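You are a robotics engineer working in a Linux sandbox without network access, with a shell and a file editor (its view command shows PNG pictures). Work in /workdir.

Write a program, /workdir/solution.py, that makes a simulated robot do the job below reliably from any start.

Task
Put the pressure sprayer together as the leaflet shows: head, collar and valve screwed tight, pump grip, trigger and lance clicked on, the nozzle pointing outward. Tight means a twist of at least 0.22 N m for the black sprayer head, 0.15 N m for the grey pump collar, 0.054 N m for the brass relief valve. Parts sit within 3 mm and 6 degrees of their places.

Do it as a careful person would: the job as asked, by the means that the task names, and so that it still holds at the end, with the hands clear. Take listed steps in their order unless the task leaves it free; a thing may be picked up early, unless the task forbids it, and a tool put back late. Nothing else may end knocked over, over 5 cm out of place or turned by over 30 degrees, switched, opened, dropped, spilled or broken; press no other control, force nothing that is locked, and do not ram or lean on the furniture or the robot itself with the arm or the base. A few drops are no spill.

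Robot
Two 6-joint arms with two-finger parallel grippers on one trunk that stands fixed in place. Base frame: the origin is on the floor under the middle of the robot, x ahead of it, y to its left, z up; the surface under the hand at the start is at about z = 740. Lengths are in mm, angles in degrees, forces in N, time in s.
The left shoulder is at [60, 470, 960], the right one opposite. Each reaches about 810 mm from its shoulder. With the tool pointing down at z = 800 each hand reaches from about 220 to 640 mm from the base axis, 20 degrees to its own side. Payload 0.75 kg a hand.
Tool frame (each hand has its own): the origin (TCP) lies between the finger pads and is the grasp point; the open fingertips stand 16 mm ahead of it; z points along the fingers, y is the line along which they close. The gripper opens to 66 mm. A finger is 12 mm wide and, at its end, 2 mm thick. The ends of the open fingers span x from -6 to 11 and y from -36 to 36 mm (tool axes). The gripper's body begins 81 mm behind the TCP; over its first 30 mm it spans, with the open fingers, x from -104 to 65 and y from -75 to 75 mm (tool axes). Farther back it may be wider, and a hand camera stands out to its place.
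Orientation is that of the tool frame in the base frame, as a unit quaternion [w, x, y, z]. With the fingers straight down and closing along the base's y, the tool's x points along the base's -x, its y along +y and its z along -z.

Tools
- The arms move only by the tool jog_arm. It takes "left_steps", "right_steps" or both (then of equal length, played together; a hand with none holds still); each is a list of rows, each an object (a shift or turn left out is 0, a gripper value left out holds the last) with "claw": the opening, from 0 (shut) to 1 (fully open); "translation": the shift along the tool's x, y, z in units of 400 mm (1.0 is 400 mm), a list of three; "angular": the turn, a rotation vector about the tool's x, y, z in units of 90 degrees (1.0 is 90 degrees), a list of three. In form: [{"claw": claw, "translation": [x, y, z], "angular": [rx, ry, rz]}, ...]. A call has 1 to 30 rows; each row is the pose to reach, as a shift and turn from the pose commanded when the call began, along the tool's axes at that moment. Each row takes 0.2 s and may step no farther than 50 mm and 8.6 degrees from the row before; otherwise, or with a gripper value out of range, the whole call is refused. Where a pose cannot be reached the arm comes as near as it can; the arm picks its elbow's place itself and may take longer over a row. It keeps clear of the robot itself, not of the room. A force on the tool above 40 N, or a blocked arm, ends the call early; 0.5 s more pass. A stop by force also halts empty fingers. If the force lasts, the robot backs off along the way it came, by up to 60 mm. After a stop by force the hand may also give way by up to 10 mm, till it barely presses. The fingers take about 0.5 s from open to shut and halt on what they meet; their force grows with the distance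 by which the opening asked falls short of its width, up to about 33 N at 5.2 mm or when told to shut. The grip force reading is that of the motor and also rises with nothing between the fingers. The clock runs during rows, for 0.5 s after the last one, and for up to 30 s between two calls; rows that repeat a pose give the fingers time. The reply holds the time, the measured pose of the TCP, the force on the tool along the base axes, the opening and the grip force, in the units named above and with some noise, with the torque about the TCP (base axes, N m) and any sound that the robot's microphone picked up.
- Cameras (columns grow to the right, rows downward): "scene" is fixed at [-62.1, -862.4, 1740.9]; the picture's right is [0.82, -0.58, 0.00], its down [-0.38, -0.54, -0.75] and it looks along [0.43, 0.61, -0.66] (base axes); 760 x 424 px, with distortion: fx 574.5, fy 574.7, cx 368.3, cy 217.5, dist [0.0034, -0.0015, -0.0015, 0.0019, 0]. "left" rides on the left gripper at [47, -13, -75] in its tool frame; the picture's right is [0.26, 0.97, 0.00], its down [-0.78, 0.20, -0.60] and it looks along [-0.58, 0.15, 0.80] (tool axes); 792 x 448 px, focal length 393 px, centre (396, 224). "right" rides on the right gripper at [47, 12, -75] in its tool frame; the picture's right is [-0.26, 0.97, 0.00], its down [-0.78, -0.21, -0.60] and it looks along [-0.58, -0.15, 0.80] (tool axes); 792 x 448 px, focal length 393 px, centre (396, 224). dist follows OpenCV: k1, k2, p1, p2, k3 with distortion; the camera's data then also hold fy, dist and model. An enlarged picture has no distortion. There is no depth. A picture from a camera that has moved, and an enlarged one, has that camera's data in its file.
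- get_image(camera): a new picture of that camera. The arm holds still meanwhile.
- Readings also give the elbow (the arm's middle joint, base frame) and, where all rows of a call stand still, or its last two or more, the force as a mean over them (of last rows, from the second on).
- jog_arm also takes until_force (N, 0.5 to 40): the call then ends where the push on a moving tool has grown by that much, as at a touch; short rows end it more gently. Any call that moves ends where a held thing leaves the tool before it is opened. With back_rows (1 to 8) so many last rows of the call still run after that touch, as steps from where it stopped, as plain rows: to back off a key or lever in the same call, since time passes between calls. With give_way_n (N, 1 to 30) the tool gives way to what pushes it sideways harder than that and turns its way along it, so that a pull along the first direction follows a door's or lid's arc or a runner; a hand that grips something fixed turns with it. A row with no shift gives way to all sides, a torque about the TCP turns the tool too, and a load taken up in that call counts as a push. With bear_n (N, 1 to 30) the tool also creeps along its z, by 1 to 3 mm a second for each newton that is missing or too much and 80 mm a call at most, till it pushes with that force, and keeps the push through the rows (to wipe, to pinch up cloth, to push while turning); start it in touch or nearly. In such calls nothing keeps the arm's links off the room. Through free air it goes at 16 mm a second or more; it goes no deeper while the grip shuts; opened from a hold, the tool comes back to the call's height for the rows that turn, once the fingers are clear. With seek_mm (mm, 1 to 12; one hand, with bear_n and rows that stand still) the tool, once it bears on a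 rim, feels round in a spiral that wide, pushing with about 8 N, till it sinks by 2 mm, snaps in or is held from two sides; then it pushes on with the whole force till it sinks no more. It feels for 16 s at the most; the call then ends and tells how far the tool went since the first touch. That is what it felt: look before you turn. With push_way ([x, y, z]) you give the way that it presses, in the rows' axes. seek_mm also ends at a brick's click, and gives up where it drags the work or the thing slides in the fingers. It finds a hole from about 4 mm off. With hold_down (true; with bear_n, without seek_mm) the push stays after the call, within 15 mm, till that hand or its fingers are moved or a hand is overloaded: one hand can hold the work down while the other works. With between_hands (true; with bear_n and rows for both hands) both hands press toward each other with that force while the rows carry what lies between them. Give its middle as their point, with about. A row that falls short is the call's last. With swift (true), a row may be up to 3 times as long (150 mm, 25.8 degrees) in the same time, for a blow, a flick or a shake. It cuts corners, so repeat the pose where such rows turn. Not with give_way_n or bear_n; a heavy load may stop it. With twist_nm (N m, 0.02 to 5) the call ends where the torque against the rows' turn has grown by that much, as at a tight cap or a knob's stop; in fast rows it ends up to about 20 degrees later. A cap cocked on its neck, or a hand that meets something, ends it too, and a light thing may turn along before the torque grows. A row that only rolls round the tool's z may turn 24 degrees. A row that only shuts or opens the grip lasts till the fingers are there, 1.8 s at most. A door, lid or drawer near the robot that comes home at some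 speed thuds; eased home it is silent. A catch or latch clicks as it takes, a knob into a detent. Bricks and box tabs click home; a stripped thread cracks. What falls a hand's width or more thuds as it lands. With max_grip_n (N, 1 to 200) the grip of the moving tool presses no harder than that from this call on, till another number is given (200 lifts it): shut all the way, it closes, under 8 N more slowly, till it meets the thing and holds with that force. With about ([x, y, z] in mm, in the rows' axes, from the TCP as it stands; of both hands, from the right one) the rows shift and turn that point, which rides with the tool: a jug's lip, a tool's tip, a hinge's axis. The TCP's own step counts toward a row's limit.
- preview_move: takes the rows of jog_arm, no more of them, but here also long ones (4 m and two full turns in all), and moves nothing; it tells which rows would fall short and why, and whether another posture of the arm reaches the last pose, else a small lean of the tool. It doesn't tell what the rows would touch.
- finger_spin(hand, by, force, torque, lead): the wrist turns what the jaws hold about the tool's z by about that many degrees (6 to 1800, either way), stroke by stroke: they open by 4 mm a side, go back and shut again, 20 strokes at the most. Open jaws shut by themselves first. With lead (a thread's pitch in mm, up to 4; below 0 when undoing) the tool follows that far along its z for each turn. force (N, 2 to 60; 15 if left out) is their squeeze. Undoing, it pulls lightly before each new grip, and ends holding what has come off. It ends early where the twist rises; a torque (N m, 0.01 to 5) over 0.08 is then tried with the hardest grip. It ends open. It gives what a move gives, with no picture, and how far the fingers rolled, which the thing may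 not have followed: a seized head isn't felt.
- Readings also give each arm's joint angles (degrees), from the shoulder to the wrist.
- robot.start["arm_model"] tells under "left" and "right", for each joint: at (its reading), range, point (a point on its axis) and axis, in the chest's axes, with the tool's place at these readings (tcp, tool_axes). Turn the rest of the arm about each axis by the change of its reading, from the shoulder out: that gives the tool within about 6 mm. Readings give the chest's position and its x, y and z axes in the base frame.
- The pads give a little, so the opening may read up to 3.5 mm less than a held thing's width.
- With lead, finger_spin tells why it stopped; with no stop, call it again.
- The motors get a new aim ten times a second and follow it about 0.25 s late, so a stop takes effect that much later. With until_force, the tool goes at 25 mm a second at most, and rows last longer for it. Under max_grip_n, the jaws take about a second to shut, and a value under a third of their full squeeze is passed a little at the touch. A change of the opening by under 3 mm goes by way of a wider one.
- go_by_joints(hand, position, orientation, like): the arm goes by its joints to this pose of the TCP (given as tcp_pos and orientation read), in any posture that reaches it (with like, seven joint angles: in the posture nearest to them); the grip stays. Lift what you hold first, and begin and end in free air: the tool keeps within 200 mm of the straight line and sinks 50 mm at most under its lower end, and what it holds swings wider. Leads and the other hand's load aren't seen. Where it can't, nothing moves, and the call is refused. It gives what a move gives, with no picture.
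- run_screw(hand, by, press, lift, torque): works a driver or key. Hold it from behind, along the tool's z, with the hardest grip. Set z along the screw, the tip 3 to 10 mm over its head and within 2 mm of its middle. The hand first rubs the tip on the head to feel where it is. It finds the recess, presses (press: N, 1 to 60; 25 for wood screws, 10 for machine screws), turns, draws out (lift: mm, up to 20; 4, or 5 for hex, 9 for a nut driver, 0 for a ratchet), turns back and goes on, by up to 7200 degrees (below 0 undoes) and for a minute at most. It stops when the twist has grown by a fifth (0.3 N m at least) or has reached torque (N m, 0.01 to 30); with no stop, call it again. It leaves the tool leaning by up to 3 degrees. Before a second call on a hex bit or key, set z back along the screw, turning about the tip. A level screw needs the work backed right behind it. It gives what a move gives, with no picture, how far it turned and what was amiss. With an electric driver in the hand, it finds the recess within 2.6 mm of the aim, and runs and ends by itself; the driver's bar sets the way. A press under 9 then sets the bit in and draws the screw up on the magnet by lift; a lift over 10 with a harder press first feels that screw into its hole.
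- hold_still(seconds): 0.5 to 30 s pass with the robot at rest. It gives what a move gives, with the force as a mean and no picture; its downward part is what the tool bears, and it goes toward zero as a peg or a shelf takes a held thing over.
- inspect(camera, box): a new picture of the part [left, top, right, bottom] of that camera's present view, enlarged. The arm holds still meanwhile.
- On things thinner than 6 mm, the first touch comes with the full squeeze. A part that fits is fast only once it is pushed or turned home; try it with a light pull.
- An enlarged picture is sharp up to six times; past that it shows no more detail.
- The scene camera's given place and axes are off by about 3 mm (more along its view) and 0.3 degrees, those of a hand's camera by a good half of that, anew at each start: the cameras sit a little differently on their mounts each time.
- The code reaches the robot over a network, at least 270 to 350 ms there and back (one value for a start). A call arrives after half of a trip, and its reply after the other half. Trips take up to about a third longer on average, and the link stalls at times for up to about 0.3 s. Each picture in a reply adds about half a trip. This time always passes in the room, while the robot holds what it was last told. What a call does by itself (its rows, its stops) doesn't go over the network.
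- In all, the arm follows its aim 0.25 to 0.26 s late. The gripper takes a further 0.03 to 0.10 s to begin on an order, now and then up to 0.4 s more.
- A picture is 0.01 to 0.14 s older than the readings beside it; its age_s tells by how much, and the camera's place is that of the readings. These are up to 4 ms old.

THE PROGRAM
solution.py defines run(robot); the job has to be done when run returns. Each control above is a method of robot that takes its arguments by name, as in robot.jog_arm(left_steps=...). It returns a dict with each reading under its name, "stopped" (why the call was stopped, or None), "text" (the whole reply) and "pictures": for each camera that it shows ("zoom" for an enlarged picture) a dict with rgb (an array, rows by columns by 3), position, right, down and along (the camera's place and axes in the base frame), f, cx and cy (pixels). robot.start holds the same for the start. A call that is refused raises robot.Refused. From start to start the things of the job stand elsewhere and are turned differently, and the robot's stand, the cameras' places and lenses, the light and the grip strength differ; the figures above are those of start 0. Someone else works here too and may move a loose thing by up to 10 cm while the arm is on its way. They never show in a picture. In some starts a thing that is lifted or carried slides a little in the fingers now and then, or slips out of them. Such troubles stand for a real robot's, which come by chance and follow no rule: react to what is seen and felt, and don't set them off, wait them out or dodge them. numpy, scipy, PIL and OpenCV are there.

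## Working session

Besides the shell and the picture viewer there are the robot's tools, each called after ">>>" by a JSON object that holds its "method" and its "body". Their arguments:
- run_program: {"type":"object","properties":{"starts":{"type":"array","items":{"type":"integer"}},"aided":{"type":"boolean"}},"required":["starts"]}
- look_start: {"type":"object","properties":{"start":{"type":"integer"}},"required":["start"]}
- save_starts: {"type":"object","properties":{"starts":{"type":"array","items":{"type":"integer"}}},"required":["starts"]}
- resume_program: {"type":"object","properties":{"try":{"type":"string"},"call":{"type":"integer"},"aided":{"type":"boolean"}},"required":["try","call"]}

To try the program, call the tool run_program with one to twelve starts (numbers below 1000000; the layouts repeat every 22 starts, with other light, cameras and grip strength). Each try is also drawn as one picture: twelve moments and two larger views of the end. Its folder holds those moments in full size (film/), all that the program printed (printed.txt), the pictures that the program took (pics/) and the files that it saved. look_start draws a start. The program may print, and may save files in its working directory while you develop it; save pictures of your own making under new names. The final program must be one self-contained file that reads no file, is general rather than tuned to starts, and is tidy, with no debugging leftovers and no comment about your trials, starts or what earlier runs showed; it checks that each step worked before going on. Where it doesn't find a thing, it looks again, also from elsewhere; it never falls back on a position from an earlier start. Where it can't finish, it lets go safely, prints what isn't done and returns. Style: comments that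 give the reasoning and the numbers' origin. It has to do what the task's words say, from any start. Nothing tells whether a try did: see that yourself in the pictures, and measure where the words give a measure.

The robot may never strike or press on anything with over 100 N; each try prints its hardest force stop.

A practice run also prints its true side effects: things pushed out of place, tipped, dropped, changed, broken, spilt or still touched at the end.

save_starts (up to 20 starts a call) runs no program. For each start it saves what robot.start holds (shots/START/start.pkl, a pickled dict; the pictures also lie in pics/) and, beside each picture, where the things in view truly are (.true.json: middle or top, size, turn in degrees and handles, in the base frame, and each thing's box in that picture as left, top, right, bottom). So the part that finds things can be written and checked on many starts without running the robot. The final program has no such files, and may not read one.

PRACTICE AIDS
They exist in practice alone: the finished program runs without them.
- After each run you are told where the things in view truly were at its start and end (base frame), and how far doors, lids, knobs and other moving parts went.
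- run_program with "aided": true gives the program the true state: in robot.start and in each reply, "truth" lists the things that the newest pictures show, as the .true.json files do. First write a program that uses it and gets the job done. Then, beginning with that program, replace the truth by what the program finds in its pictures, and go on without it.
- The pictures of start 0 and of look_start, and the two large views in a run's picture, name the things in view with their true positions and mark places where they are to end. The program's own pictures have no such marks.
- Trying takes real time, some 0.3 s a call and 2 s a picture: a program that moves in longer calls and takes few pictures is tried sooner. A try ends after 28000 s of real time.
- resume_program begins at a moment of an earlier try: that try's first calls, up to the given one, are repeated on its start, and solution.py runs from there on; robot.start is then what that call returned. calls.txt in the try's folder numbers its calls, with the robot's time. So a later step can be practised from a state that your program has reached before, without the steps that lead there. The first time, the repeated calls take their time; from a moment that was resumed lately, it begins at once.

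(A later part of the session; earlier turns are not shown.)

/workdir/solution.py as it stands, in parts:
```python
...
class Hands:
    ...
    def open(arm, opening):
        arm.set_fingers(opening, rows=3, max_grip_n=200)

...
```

View /workdir/v/m.png

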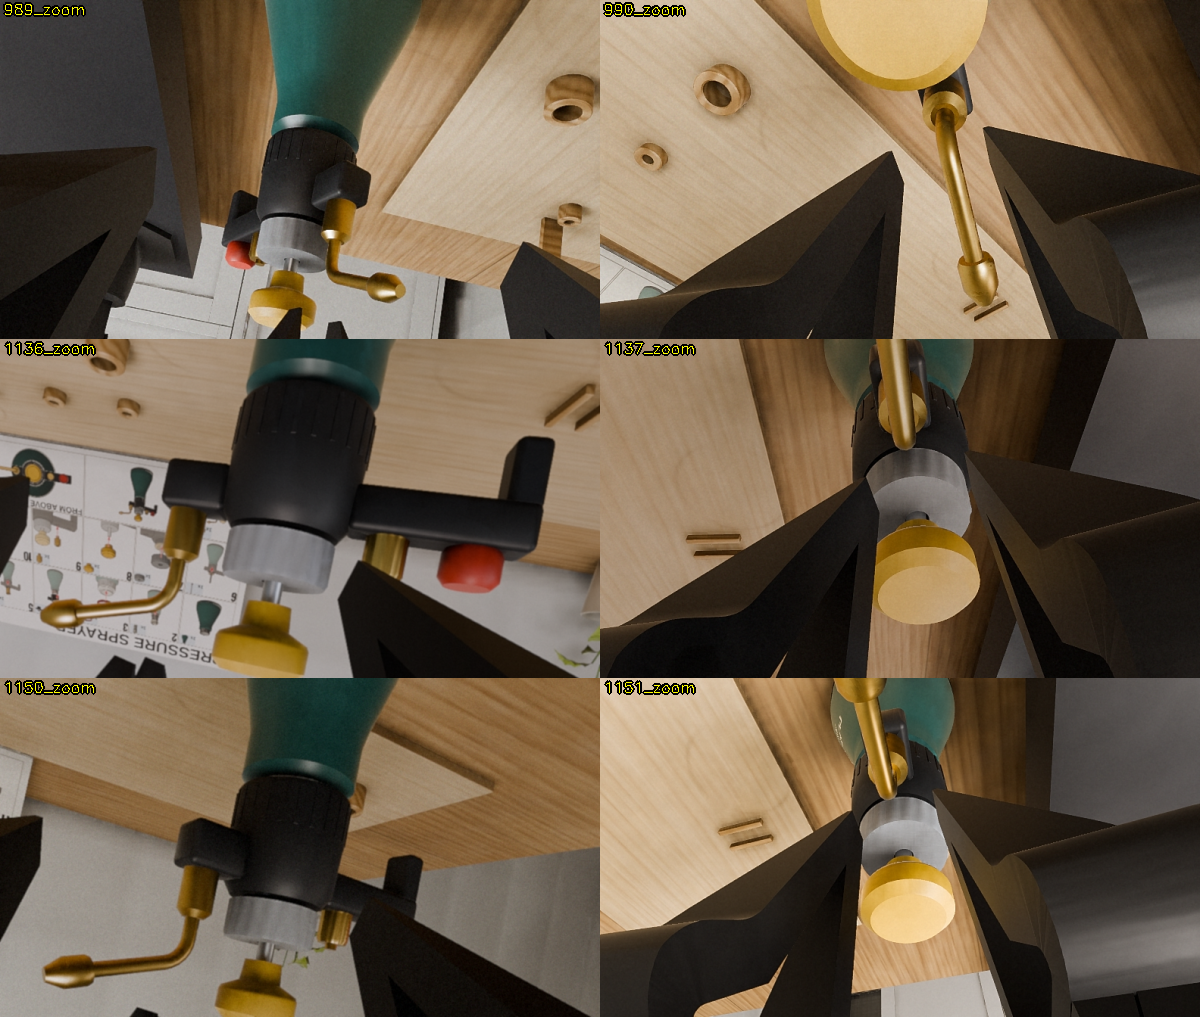

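>>> {"method": "run_program", "body": {"starts": [274,275,277,279,281,282,284,286,287,289,291,294]}}

```text
start 274: the program ran to its end; ended at 1787 s after 997 calls; force stops 0; side effects: none; picture: runs/066_start274/film.png
truly, at the start (base frame, mm): teal sprayer flask middle [364.0, -94.0, 820.0], turned 99.0 degrees; white strainer tube middle [541.0, 410.0, 797.0], turned -59.0 degrees; red neck seal middle [470.0, 270.0, 759.0], turned -90.0 degrees; brass pump barrel middle [533.0, 199.0, 808.0], turned -175.0 degrees; piston rod middle [470.0, -90.0, 820.0], turned -90.0 degrees; black sprayer head middle [382.0, 358.0, 778.0], turned 20.0 degrees; grey pump collar middle [375.0, -258.0, 749.0], turned -149.0 degrees; yellow pump grip middle [642.0, -87.0, 764.0], turned -44.0 degrees; brass relief valve middle [532.0, -274.0, 761.0], turned -24.0 degrees; red thumb trigger middle [473.0, 48.0, 760.0], turned -53.0 degrees; brass spray lance middle [580.0, -285.0, 789.0], turned -90.0 degrees; sprayer kit board middle [560.0, 40.0, 776.0], turned -90.0 degrees
truly, at the end (base frame, mm): teal sprayer flask middle [303.0, -70.0, 815.0], turned -90.0 degrees; white strainer tube middle [303.0, -71.0, 853.0], turned -61.0 degrees; red neck seal middle [302.0, -70.0, 895.0], turned 102.0 degrees; brass pump barrel middle [302.0, -70.0, 882.0], turned 32.0 degrees; piston rod middle [302.0, -70.0, 898.0], turned 113.0 degrees; black sprayer head middle [289.0, -81.0, 907.0], turned 40.0 degrees; grey pump collar middle [303.0, -70.0, 937.0], turned -16.0 degrees; yellow pump grip middle [302.0, -70.0, 969.0], turned -81.0 degrees; brass relief valve middle [272.0, -96.0, 925.0], turned 16.0 degrees; red thumb trigger middle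 [249.0, -115.0, 924.0], turned -88.0 degrees; brass spray lance middle [354.0, -28.0, 945.0], turned 39.0 degrees
seal: the fingers are held up on their way to the seal
The sprayer is put together.

start 275: the program ran to its end; ended at 1653 s after 964 calls; force stops 0; side effects: none; picture: runs/066_start275/film.png
truly, at the start (base frame, mm): teal sprayer flask middle [568.0, 69.0, 824.0], turned 13.0 degrees; white strainer tube middle [677.0, 288.0, 797.0], turned -68.0 degrees; red neck seal middle [470.0, 270.0, 759.0], turned -90.0 degrees; brass pump barrel middle [324.0, 172.0, 799.0], turned 17.0 degrees; piston rod middle [470.0, -90.0, 820.0], turned -90.0 degrees; black sprayer head middle [534.0, 456.0, 780.0], turned -26.0 degrees; grey pump collar middle [429.0, 37.0, 758.0], turned 139.0 degrees; yellow pump grip middle [516.0, -49.0, 764.0], turned 74.0 degrees; brass relief valve middle [637.0, -109.0, 761.0], turned 77.0 degrees; red thumb trigger middle [514.0, -230.0, 760.0], turned 58.0 degrees; brass spray lance middle [580.0, -285.0, 789.0], turned -90.0 degrees; sprayer kit board middle [560.0, 40.0, 776.0], turned -90.0 degrees
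truly, at the end (base frame, mm): teal sprayer flask middle [301.0, -72.0, 815.0], turned -158.0 degrees; white strainer tube middle [301.0, -72.0, 853.0], turned 98.0 degrees; red neck seal middle [302.0, -72.0, 895.0], turned 20.0 degrees; brass pump barrel middle [301.0, -73.0, 882.0], turned -29.0 degrees; piston rod middle [301.0, -72.0, 898.0], turned -170.0 degrees; black sprayer head middle [286.0, -63.0, 907.0], turned -32.0 degrees; grey pump collar middle [301.0, -72.0, 937.0], turned -161.0 degrees; yellow pump grip middle [301.0, -72.0, 969.0], turned 42.0 degrees; brass relief valve middle [267.0, -51.0, 925.0], turned 30.0 degrees; red thumb trigger middle [242.0, -35.0, 924.0], turned -3.0 degrees; brass spray lance middle [357.0, -107.0, 945.0], turned -32.0 degrees
The sprayer is put together.

start 277: the program ran to its end; ended at 1620 s after 930 calls; force stops 0; side effects: none; picture: runs/066_start277/film.png
truly, at the start (base frame, mm): teal sprayer flask middle [642.0, 74.0, 824.0], turned -2.0 degrees; white strainer tube middle [360.0, 247.0, 788.0], turned 8.0 degrees; red neck seal middle [470.0, 270.0, 759.0], turned -90.0 degrees; brass pump barrel middle [405.0, 123.0, 808.0], turned -124.0 degrees; piston rod middle [470.0, -90.0, 820.0], turned -90.0 degrees; black sprayer head middle [630.0, 217.0, 780.0], turned -55.0 degrees; grey pump collar middle [519.0, 129.0, 758.0], turned 36.0 degrees; yellow pump grip middle [644.0, -297.0, 764.0], turned 137.0 degrees; red thumb trigger middle [430.0, 35.0, 760.0], turned 168.0 degrees; brass spray lance middle [580.0, -285.0, 789.0], turned -90.0 degrees; sprayer kit board middle [560.0, 40.0, 776.0], turned -90.0 degrees
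truly, at the end (base frame, mm): teal sprayer flask middle [278.0, -39.0, 815.0], turned 119.0 degrees; white strainer tube middle [279.0, -38.0, 853.0], turned 174.0 degrees; red neck seal middle [279.0, -38.0, 895.0], turned 158.0 degrees; brass pump barrel middle [278.0, -38.0, 882.0], turned 167.0 degrees; piston rod middle [278.0, -38.0, 898.0], turned 160.0 degrees; black sprayer head middle [282.0, -21.0, 907.0], turned -101.0 degrees; grey pump collar middle [278.0, -39.0, 937.0], turned 58.0 degrees; yellow pump grip middle [278.0, -38.0, 969.0], turned 137.0 degrees; brass spray lance middle [266.0, -104.0, 945.0], turned -100.0 degrees
The sprayer is put together.

start 279: the program ran to its end; ended at 1712 s after 979 calls; force stops 0; side effects: none; picture: runs/066_start279/film.png
truly, at the start (base frame, mm): teal sprayer flask middle [588.0, 149.0, 824.0], turned -86.0 degrees; white strainer tube middle [484.0, 454.0, 797.0], turned -36.0 degrees; red neck seal middle [460.0, 283.0, 759.0], turned -89.0 degrees; brass pump barrel middle [376.0, 114.0, 799.0], turned 43.0 degrees; piston rod middle [466.0, -77.0, 820.0], turned -89.0 degrees; black sprayer head middle [608.0, 302.0, 780.0], turned 114.0 degrees; grey pump collar middle [408.0, -15.0, 758.0], turned 56.0 degrees; yellow pump grip middle [401.0, -90.0, 764.0], turned 173.0 degrees; brass relief valve middle [457.0, -116.0, 761.0], turned -52.0 degrees; red thumb trigger middle [425.0, -225.0, 760.0], turned 89.0 degrees; brass spray lance middle [579.0, -270.0, 789.0], turned -89.0 degrees; sprayer kit board middle [554.0, 54.0, 776.0], turned -89.0 degrees
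truly, at the end (base frame, mm): teal sprayer flask middle [290.0, -50.0, 815.0], turned 55.0 degrees; white strainer tube middle [289.0, -50.0, 853.0], turned -36.0 degrees; red neck seal middle [289.0, -50.0, 895.0], turned -47.0 degrees; black sprayer head middle [279.0, -65.0, 907.0], turned 54.0 degrees; yellow pump grip middle [289.0, -50.0, 969.0], turned 18.0 degrees; brass spray lance middle [329.0, 3.0, 945.0], turned 54.0 degrees
valve: the right arm was stopped in row 28 (right hand): the held thing left the tool; the commanded pose is now the measured one
The sprayer is put together.

start 281: the program ran to its end; ended at 1783 s after 1055 calls; force stops 0; side effects: none; picture: runs/066_start281/film.png
truly, at the start (base frame, mm): teal sprayer flask middle [421.0, 78.0, 821.0], turned -88.0 degrees; white strainer tube middle [692.0, 52.0, 797.0], turned -122.0 degrees; red neck seal middle [520.0, 320.0, 759.0], turned -90.0 degrees; brass pump barrel middle [480.0, 168.0, 808.0], turned 105.0 degrees; piston rod middle [520.0, -40.0, 820.0], turned -90.0 degrees; black sprayer head middle [699.0, 334.0, 780.0], turned -143.0 degrees; grey pump collar middle [459.0, -281.0, 758.0], turned -166.0 degrees; yellow pump grip middle [427.0, -85.0, 759.0], turned 91.0 degrees; brass relief valve middle [432.0, -22.0, 752.0], turned -100.0 degrees; red thumb trigger middle [472.0, -141.0, 760.0], turned -6.0 degrees; brass spray lance middle [630.0, -235.0, 789.0], turned -90.0 degrees; sprayer kit board middle [610.0, 90.0, 776.0], turned -90.0 degrees
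truly, at the end (base frame, mm): teal sprayer flask middle [313.0, 110.0, 815.0], turned 155.0 degrees; white strainer tube middle [313.0, 110.0, 853.0], turned -116.0 degrees; red neck seal middle [313.0, 110.0, 895.0], turned -58.0 degrees; brass pump barrel middle [313.0, 110.0, 882.0], turned 169.0 degrees; piston rod middle [313.0, 110.0, 898.0], turned -7.0 degrees; black sprayer head middle [320.0, 126.0, 907.0], turned -114.0 degrees; grey pump collar middle [313.0, 110.0, 937.0], turned 7.0 degrees; yellow pump grip middle [313.0, 110.0, 969.0], turned 62.0 degrees; brass relief valve middle [329.0, 147.0, 925.0], turned -19.0 degrees; red thumb trigger middle [342.0, 174.0, 924.0], turned 166.0 degrees; brass spray lance middle [286.0, 50.0, 945.0], turned -114.0 degrees
seal: the left arm was stopped in row 14 (left hand): the held thing left the tool; the commanded pose is now the measured one
The sprayer is put together.

start 282: the program ran to its end; ended at 1762 s after 980 calls; force stops 0; side effects: none; picture: runs/066_start282/film.png
truly, at the start (base frame, mm): teal sprayer flask middle [520.0, 57.0, 824.0], turned 7.0 degrees; white strainer tube middle [417.0, 349.0, 797.0], turned 7.0 degrees; red neck seal middle [472.0, 203.0, 759.0], turned -91.0 degrees; brass pump barrel middle [653.0, 38.0, 808.0], turned -47.0 degrees; piston rod middle [467.0, -157.0, 820.0], turned -91.0 degrees; black sprayer head middle [707.0, 191.0, 780.0], turned 157.0 degrees; grey pump collar middle [390.0, -61.0, 755.0], turned 98.0 degrees; yellow pump grip middle [677.0, -139.0, 764.0], turned -66.0 degrees; brass relief valve middle [408.0, -184.0, 761.0], turned 119.0 degrees; red thumb trigger middle [665.0, -363.0, 760.0], turned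 -112.0 degrees; brass spray lance middle [574.0, -353.0, 789.0], turned -91.0 degrees; sprayer kit board middle [559.0, -28.0, 776.0], turned -91.0 degrees
truly, at the end (base frame, mm): teal sprayer flask middle [299.0, 67.0, 815.0], turned 10.0 degrees; white strainer tube middle [299.0, 67.0, 853.0], turned -82.0 degrees; red neck seal middle [300.0, 67.0, 895.0], turned 46.0 degrees; brass pump barrel middle [298.0, 67.0, 882.0], turned 17.0 degrees; piston rod middle [299.0, 67.0, 898.0], turned -80.0 degrees; black sprayer head middle [302.0, 85.0, 907.0], turned -98.0 degrees; grey pump collar middle [299.0, 67.0, 937.0], turned 169.0 degrees; yellow pump grip middle [299.0, 67.0, 969.0], turned 57.0 degrees; red thumb trigger middle [309.0, 136.0, 924.0], turned 90.0 degrees; brass spray lance middle [290.0, 2.0, 945.0], turned -98.0 degrees
The sprayer is put together.

start 284: the program ran to its end; ended at 1726 s after 992 calls; force stops 0; side effects: none; picture: runs/066_start284/film.png
truly, at the start (base frame, mm): teal sprayer flask middle [380.0, -8.0, 822.0], turned 11.0 degrees; white strainer tube middle [680.0, 61.0, 797.0], turned 165.0 degrees; red neck seal middle [467.0, 240.0, 759.0], turned -90.0 degrees; brass pump barrel middle [452.0, 325.0, 808.0], turned 26.0 degrees; piston rod middle [468.0, -120.0, 820.0], turned -90.0 degrees; black sprayer head middle [608.0, 368.0, 780.0], turned -104.0 degrees; grey pump collar middle [520.0, -289.0, 758.0], turned -151.0 degrees; yellow pump grip middle [531.0, -180.0, 764.0], turned -96.0 degrees; brass relief valve middle [431.0, 92.0, 761.0], turned -171.0 degrees; red thumb trigger middle [612.0, -32.0, 760.0], turned -104.0 degrees; brass spray lance middle [578.0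, -315.0, 789.0], turned -90.0 degrees; sprayer kit board middle [558.0, 11.0, 776.0], turned -90.0 degrees
truly, at the end (base frame, mm): teal sprayer flask middle [278.0, -43.0, 815.0], turned 139.0 degrees; white strainer tube middle [278.0, -43.0, 853.0], turned -161.0 degrees; red neck seal middle [277.0, -44.0, 895.0], turned 156.0 degrees; brass pump barrel middle [278.0, -43.0, 882.0], turned -149.0 degrees; piston rod middle [279.0, -43.0, 898.0], turned 98.0 degrees; black sprayer head middle [286.0, -59.0, 907.0], turned 117.0 degrees; grey pump collar middle [278.0, -43.0, 937.0], turned -122.0 degrees; yellow pump grip middle [279.0, -43.0, 969.0], turned -128.0 degrees; brass relief valve middle [296.0, -79.0, 925.0], turned 81.0 degrees; red thumb trigger middle [310.0, -106.0, 924.0], turned -92.0 degrees; brass spray lance middle [248.0, 15.0, 945.0], turned 119.0 degrees
trigger: the sprayer is not where it stood
lance: the lance is not home
The sprayer is put together.

start 286: the program ran to its end; ended at 1720 s after 979 calls; force stops 0; side effects: none; picture: runs/066_start286/film.png
truly, at the start (base frame, mm): teal sprayer flask middle [446.0, 37.0, 824.0], turned -162.0 degrees; white strainer tube middle [355.0, -130.0, 759.0], turned 61.0 degrees; red neck seal middle [471.0, 232.0, 759.0], turned -90.0 degrees; brass pump barrel middle [686.0, 148.0, 808.0], turned -175.0 degrees; piston rod middle [474.0, -128.0, 820.0], turned -90.0 degrees; black sprayer head middle [527.0, 416.0, 780.0], turned 173.0 degrees; grey pump collar middle [672.0, -152.0, 758.0], turned -77.0 degrees; yellow pump grip middle [541.0, -71.0, 764.0], turned 121.0 degrees; brass relief valve middle [519.0, -231.0, 761.0], turned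 78.0 degrees; red thumb trigger middle [418.0, -300.0, 760.0], turned -129.0 degrees; brass spray lance middle [585.0, -322.0, 789.0], turned -90.0 degrees; sprayer kit board middle [563.0, 3.0, 776.0], turned -90.0 degrees
truly, at the end (base frame, mm): teal sprayer flask middle [316.0, 27.0, 815.0], turned -158.0 degrees; white strainer tube middle [316.0, 27.0, 853.0], turned -67.0 degrees; red neck seal middle [316.0, 27.0, 895.0], turned 59.0 degrees; brass pump barrel middle [316.0, 27.0, 882.0], turned 143.0 degrees; piston rod middle [316.0, 27.0, 898.0], turned -38.0 degrees; black sprayer head middle [314.0, 45.0, 907.0], turned -84.0 degrees; grey pump collar middle [316.0, 27.0, 937.0], turned -158.0 degrees; yellow pump grip middle [316.0, 27.0, 969.0], turned -128.0 degrees; brass relief valve middle [312.0, 66.0, 925.0], turned -67.0 degrees; red thumb trigger middle [308.0, 96.0, 924.0], turned 62.0 degrees; brass spray lance middle [324.0, -39.0, 945.0], turned -83.0 degrees
The sprayer is put together.

start 287: the program ran to its end; ended at 1661 s after 973 calls; force stops 0; side effects: none; picture: runs/066_start287/film.png
truly, at the start (base frame, mm): teal sprayer flask middle [486.0, 43.0, 824.0], turned -66.0 degrees; white strainer tube middle [512.0, 429.0, 797.0], turned 64.0 degrees; red neck seal middle [470.0, 270.0, 759.0], turned -90.0 degrees; brass pump barrel middle [590.0, 378.0, 808.0], turned 150.0 degrees; piston rod middle [470.0, -90.0, 820.0], turned -90.0 degrees; black sprayer head middle [616.0, 183.0, 780.0], turned 157.0 degrees; grey pump collar middle [386.0, 162.0, 754.0], turned 158.0 degrees; yellow pump grip middle [309.0, -132.0, 755.0], turned -14.0 degrees; brass relief valve middle [478.0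, -359.0, 761.0], turned -57.0 degrees; red thumb trigger middle [657.0, -86.0, 760.0], turned -86.0 degrees; brass spray lance middle [580.0, -285.0, 789.0], turned -90.0 degrees; sprayer kit board middle [560.0, 40.0, 776.0], turned -90.0 degrees
truly, at the end (base frame, mm): teal sprayer flask middle [287.0, 38.0, 815.0], turned -173.0 degrees; white strainer tube middle [286.0, 38.0, 853.0], turned -21.0 degrees; red neck seal middle [286.0, 38.0, 895.0], turned -142.0 degrees; brass pump barrel middle [287.0, 39.0, 882.0], turned -76.0 degrees; piston rod middle [287.0, 39.0, 898.0], turned -49.0 degrees; black sprayer head middle [286.0, 56.0, 907.0], turned -90.0 degrees; grey pump collar middle [287.0, 38.0, 937.0], turned 72.0 degrees; yellow pump grip middle [287.0, 39.0, 969.0], turned 133.0 degrees; brass spray lance middle [286.0, -28.0, 945.0], turned -92.0 degrees
The sprayer is put together.

start 289: the program ran to its end; ended at 1617 s after 932 calls; force stops 0; side effects: none; picture: runs/066_start289/film.png
truly, at the start (base frame, mm): teal sprayer flask middle [575.0, -30.0, 824.0], turned -136.0 degrees; white strainer tube middle [679.0, 234.0, 797.0], turned 151.0 degrees; red neck seal middle [470.0, 170.0, 759.0], turned -90.0 degrees; brass pump barrel middle [539.0, 304.0, 808.0], turned 132.0 degrees; piston rod middle [470.0, -190.0, 820.0], turned -90.0 degrees; black sprayer head middle [575.0, 126.0, 780.0], turned -4.0 degrees; grey pump collar middle [417.0, -103.0, 758.0], turned 29.0 degrees; yellow pump grip middle [492.0, -332.0, 764.0], turned -9.0 degrees; brass relief valve middle [667.0, -135.0, 761.0], turned -141.0 degrees; red thumb trigger middle [574.0, -463.0, 760.0], turned -177.0 degrees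; brass spray lance middle [580.0, -385.0, 789.0], turned -90.0 degrees; sprayer kit board middle [560.0, -60.0, 776.0], turned -90.0 degrees
truly, at the end (base frame, mm): teal sprayer flask middle [278.0, -56.0, 815.0], turned 105.0 degrees; white strainer tube middle [278.0, -57.0, 853.0], turned 14.0 degrees; red neck seal middle [278.0, -57.0, 895.0], turned 166.0 degrees; brass pump barrel middle [278.0, -56.0, 882.0], turned 3.0 degrees; black sprayer head middle [261.0, -63.0, 907.0], turned 21.0 degrees; grey pump collar middle [278.0, -56.0, 937.0], turned 97.0 degrees; yellow pump grip middle [277.0, -56.0, 969.0], turned 27.0 degrees; brass relief valve middle [241.0, -71.0, 925.0], turned -179.0 degrees; red thumb trigger middle [213.0, -82.0, 924.0], turned 159.0 degrees; brass spray lance middle [340.0, -32.0, 945.0], turned 21.0 degrees
The sprayer is put together.

start 291: the program ran to its end; ended at 1812 s after 996 calls; force stops 0; side effects: none; picture: runs/066_start291/film.png
truly, at the start (base frame, mm): teal sprayer flask middle [575.0, -55.0, 824.0], turned 175.0 degrees; white strainer tube middle [632.0, 371.0, 797.0], turned 136.0 degrees; red neck seal middle [520.0, 220.0, 759.0], turned -90.0 degrees; brass pump barrel middle [594.0, 207.0, 808.0], turned -24.0 degrees; piston rod middle [520.0, -140.0, 820.0], turned -90.0 degrees; black sprayer head middle [627.0, 89.0, 780.0], turned 177.0 degrees; grey pump collar middle [424.0, -32.0, 749.0], turned 141.0 degrees; yellow pump grip middle [335.0, -186.0, 755.0], turned 77.0 degrees; brass relief valve middle [458.0, 92.0, 761.0], turned 65.0 degrees; red thumb trigger middle [683.0, -253.0, 760.0], turned -5.0 degrees; brass spray lance middle [630.0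, -335.0, 789.0], turned -90.0 degrees
truly, at the end (base frame, mm): teal sprayer flask middle [331.0, 90.0, 815.0], turned 150.0 degrees; white strainer tube middle [332.0, 90.0, 853.0], turned -145.0 degrees; red neck seal middle [332.0, 90.0, 895.0], turned 14.0 degrees; brass pump barrel middle [332.0, 90.0, 882.0], turned -1.0 degrees; piston rod middle [332.0, 90.0, 898.0], turned -36.0 degrees; black sprayer head middle [338.0, 107.0, 907.0], turned -112.0 degrees; grey pump collar middle [331.0, 90.0, 937.0], turned -51.0 degrees; yellow pump grip middle [332.0, 90.0, 969.0], turned -96.0 degrees; brass relief valve middle [346.0, 127.0, 925.0], turned 75.0 degrees; red thumb trigger middle [357.0, 155.0, 924.0], turned -100.0 degrees; brass spray lance middle [307.0, 29.0, 945.0], turned -111.0 degrees
The sprayer is put together.

start 294: the program ran to its end; ended at 1700 s after 971 calls; force stops 0; side effects: none; picture: runs/066_start294/film.png
truly, at the start (base frame, mm): teal sprayer flask middle [488.0, -18.0, 824.0], turned -113.0 degrees; white strainer tube middle [636.0, 86.0, 797.0], turned 74.0 degrees; red neck seal middle [472.0, 224.0, 759.0], turned -91.0 degrees; brass pump barrel middle [702.0, 158.0, 808.0], turned -166.0 degrees; piston rod middle [466.0, -136.0, 820.0], turned -91.0 degrees; black sprayer head middle [696.0, 266.0, 780.0], turned 157.0 degrees; grey pump collar middle [561.0, -184.0, 758.0], turned 169.0 degrees; yellow pump grip middle [619.0, 1.0, 764.0], turned 103.0 degrees; brass relief valve middle [435.0, -338.0, 761.0], turned -5.0 degrees; red thumb trigger middle [554.0, -255.0, 760.0], turned -39.0 degrees; brass spray lance middle [572.0, -333.0, 789.0], turned -91.0 degrees
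truly, at the end (base frame, mm): teal sprayer flask middle [287.0, -38.0, 815.0], turned -2.0 degrees; piston rod middle [288.0, -38.0, 898.0], turned 157.0 degrees; black sprayer head middle [294.0, -55.0, 907.0], turned 114.0 degrees; grey pump collar middle [287.0, -38.0, 937.0], turned -135.0 degrees; yellow pump grip middle [288.0, -38.0, 969.0], turned 21.0 degrees; red thumb trigger middle [315.0, -102.0, 924.0], turned 5.0 degrees; brass spray lance middle [261.0, 22.0, 945.0], turned 114.0 degrees
trigger: the trigger is not home
lance: the lance is not home
The sprayer is put together.
```

```bash
cd /workdir && md5sum solution.py && grep -H "" runs/066*/printed.txt
```

```text
5d5b7a53f9c56c18e21e759ef33f9fa1  solution.py
runs/066_start274/printed.txt:seal: the fingers are held up on their way to the seal
runs/066_start274/printed.txt:The sprayer is put together.
runs/066_start275/printed.txt:The sprayer is put together.
runs/066_start277/printed.txt:The sprayer is put together.
runs/066_start279/printed.txt:valve: the right arm was stopped in row 28 (right hand): the held thing left the tool; the commanded pose is now the measured one
runs/066_start279/printed.txt:The sprayer is put together.
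runs/066_start281/printed.txt:seal: the left arm was stopped in row 14 (left hand): the held thing left the tool; the commanded pose is now the measured one
runs/066_start281/printed.txt:The sprayer is put together.
runs/066_start282/printed.txt:The sprayer is put together.
runs/066_start284/printed.txt:trigger: the sprayer is not where it stood
runs/066_start284/printed.txt:lance: the lance is not home
runs/066_start284/printed.txt:The sprayer is put together.
runs/066_start286/printed.txt:The sprayer is put together.
runs/066_start287/printed.txt:The sprayer is put together.
runs/066_start289/printed.txt:The sprayer is put together.
runs/066_start291/printed.txt:The sprayer is put together.
runs/066_start294/printed.txt:trigger: the trigger is not home
runs/066_start294/printed.txt:lance: the lance is not home
runs/066_start294/printed.txt:The sprayer is put together.
```

```bash
cd /workdir; cat > /tmp/c.py <<'EOF'
import cv2,glob,numpy as np
rows=[]
for s in (277,279,282,287,294):
    F=sorted(glob.glob(f'/workdir/runs/066_start{s}/pics/*.png'),key=lambda x:int(x.split('/')[-1].split('_')[0]))[-44:]
    def red(f):
        h=cv2.cvtColor(cv2.imread(f),cv2.COLOR_BGR2HSV);return (((h[...,0]<6)|(h[...,0]>174))&(h[...,1]>130)&(h[...,2]>70)).sum()
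    def teal(f):
        h=cv2.cvtColor(cv2.imread(f),cv2.COLOR_BGR2HSV);return ((h[...,0]>65)&(h[...,0]<100)&(h[...,1]>70)).sum()
    good=[f for f in F if red(f)>250 and teal(f)>1500]
    pick=[good[0],good[len(good)//3],good[2*len(good)//3],good[-1]];row=[]
    for f in pick:
        im=cv2.resize(cv2.imread(f),(396,224),interpolation=cv2.INTER_AREA)[::-1,::-1];im=(255*(im/255)**.75).astype(np.uint8).copy()
        cv2.putText(im,f"{s} {f.split('/')[-1][:-9]}/{F[-1].split('/')[-1][:-9]}",(2,14),0,.5,(0,255,255),1);row.append(im)
    rows.append(np.hstack(row))
cv2.imwrite('/workdir/v/m.png',np.vstack(rows))
EOF
./py /tmp/c.py
```

```text
(no output)
```

View /workdir/v/m.png

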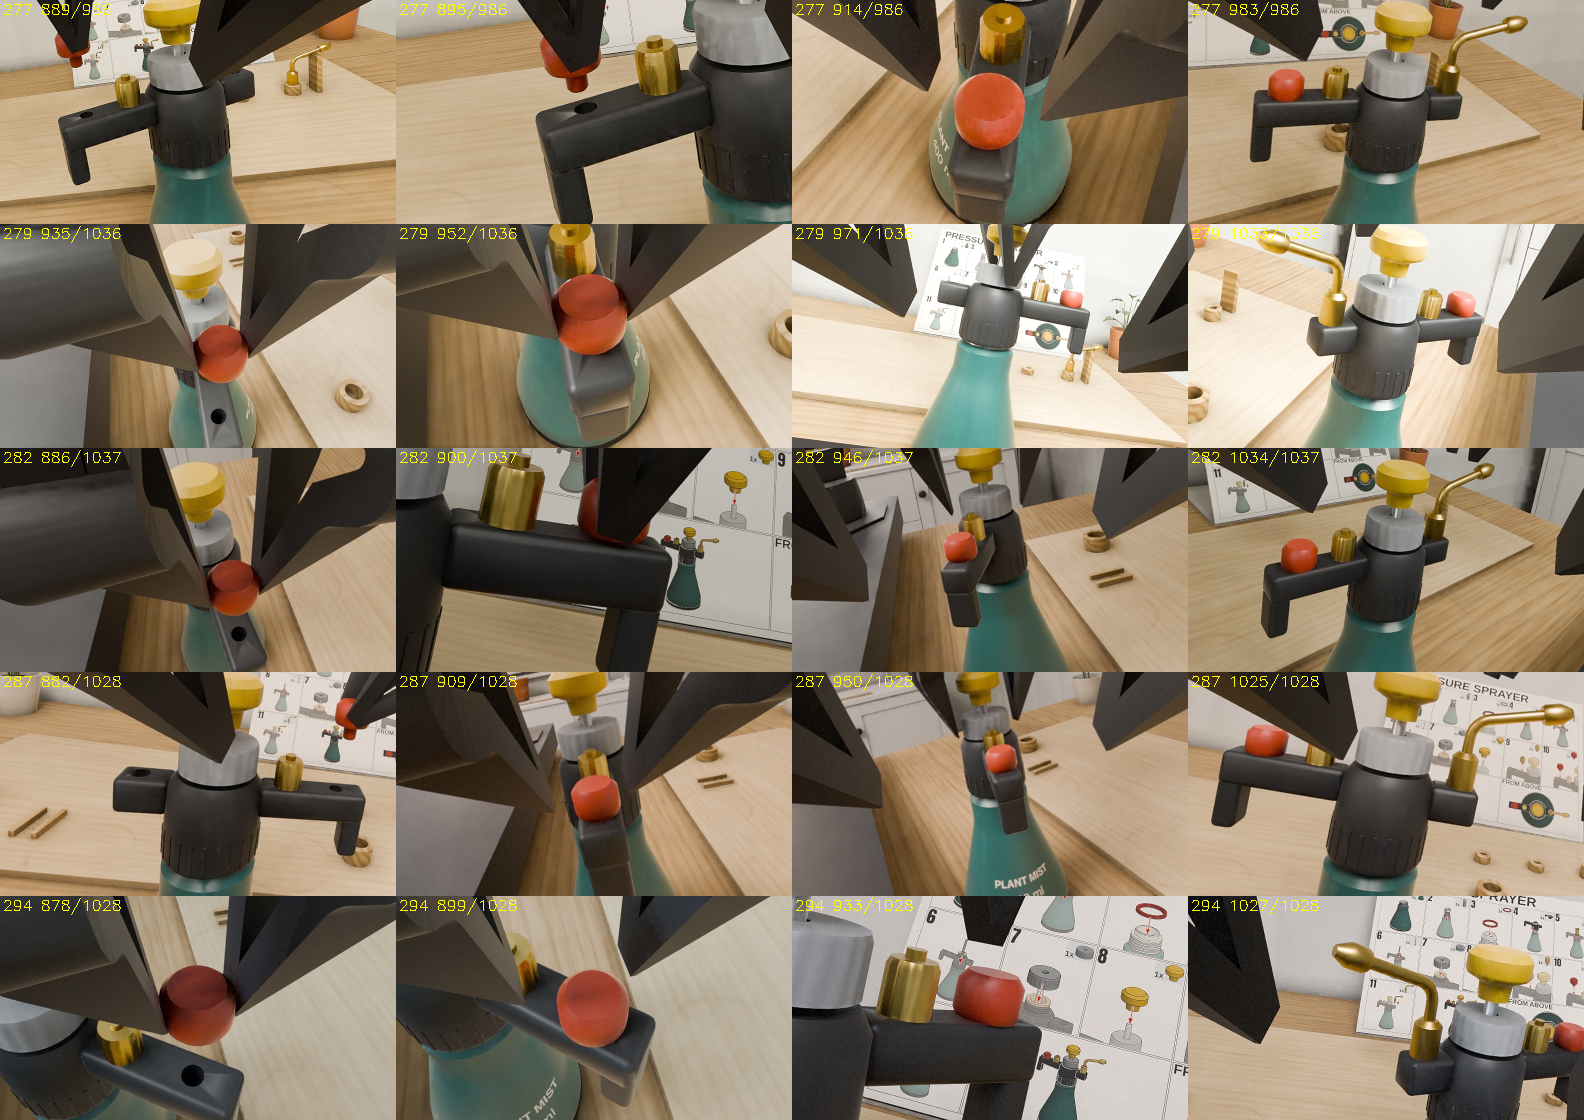

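```bash
cd /workdir && cmp solution.py runs/066_start294/solution.py && echo same; grep -nE "pickle|imwrite|\"truth\"|/workdir|TODO|start [0-9]+" solution.py; cat > /tmp/c.py <<'EOF'
import cv2,glob,numpy as np
rows=[]
for s in (279,281,274):
    F=sorted(glob.glob(f'/workdir/runs/066_start{s}/pics/*.png'),key=lambda x:int(x.split('/')[-1].split('_')[0]))[3:]
    C=[l.split()[-1] for l in open(f'/workdir/runs/066_start{s}/calls.txt') if l[0].isdigit()];i=C.index('hold_still');n=sum(c in('inspect','get_image') for c in C[:i]);row=[]
    for f in [F[n+k] for k in (-1,0,2,4,6)]:
        im=cv2.resize(cv2.imread(f),(316,179),interpolation=cv2.INTER_AREA)[::-1,::-1].copy();cv2.putText(im,f"{s} {f.split('/')[-1][:-4]}",(2,14),0,.5,(255,0,0),1);row.append(im)
    rows.append(np.hstack(row))
cv2.imwrite('/workdir/v/m.png',np.vstack(rows))
EOF
./py /tmp/c.py
```

```text
same
```

View /workdir/v/m.png

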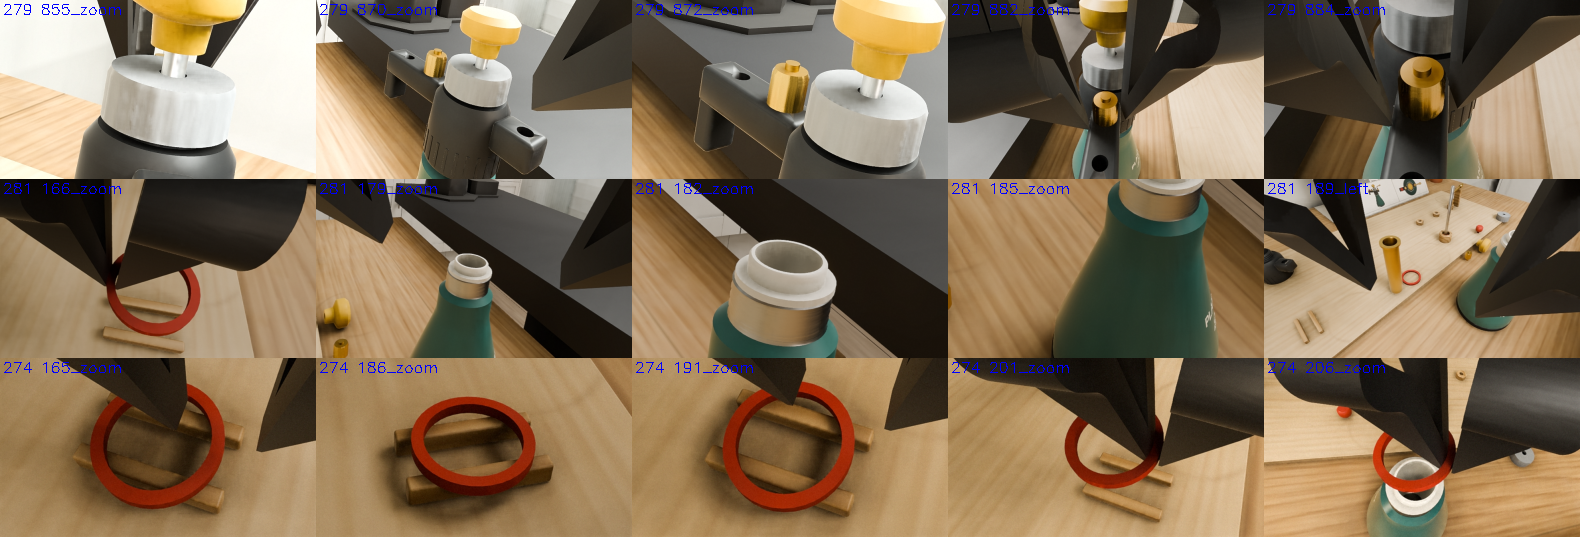

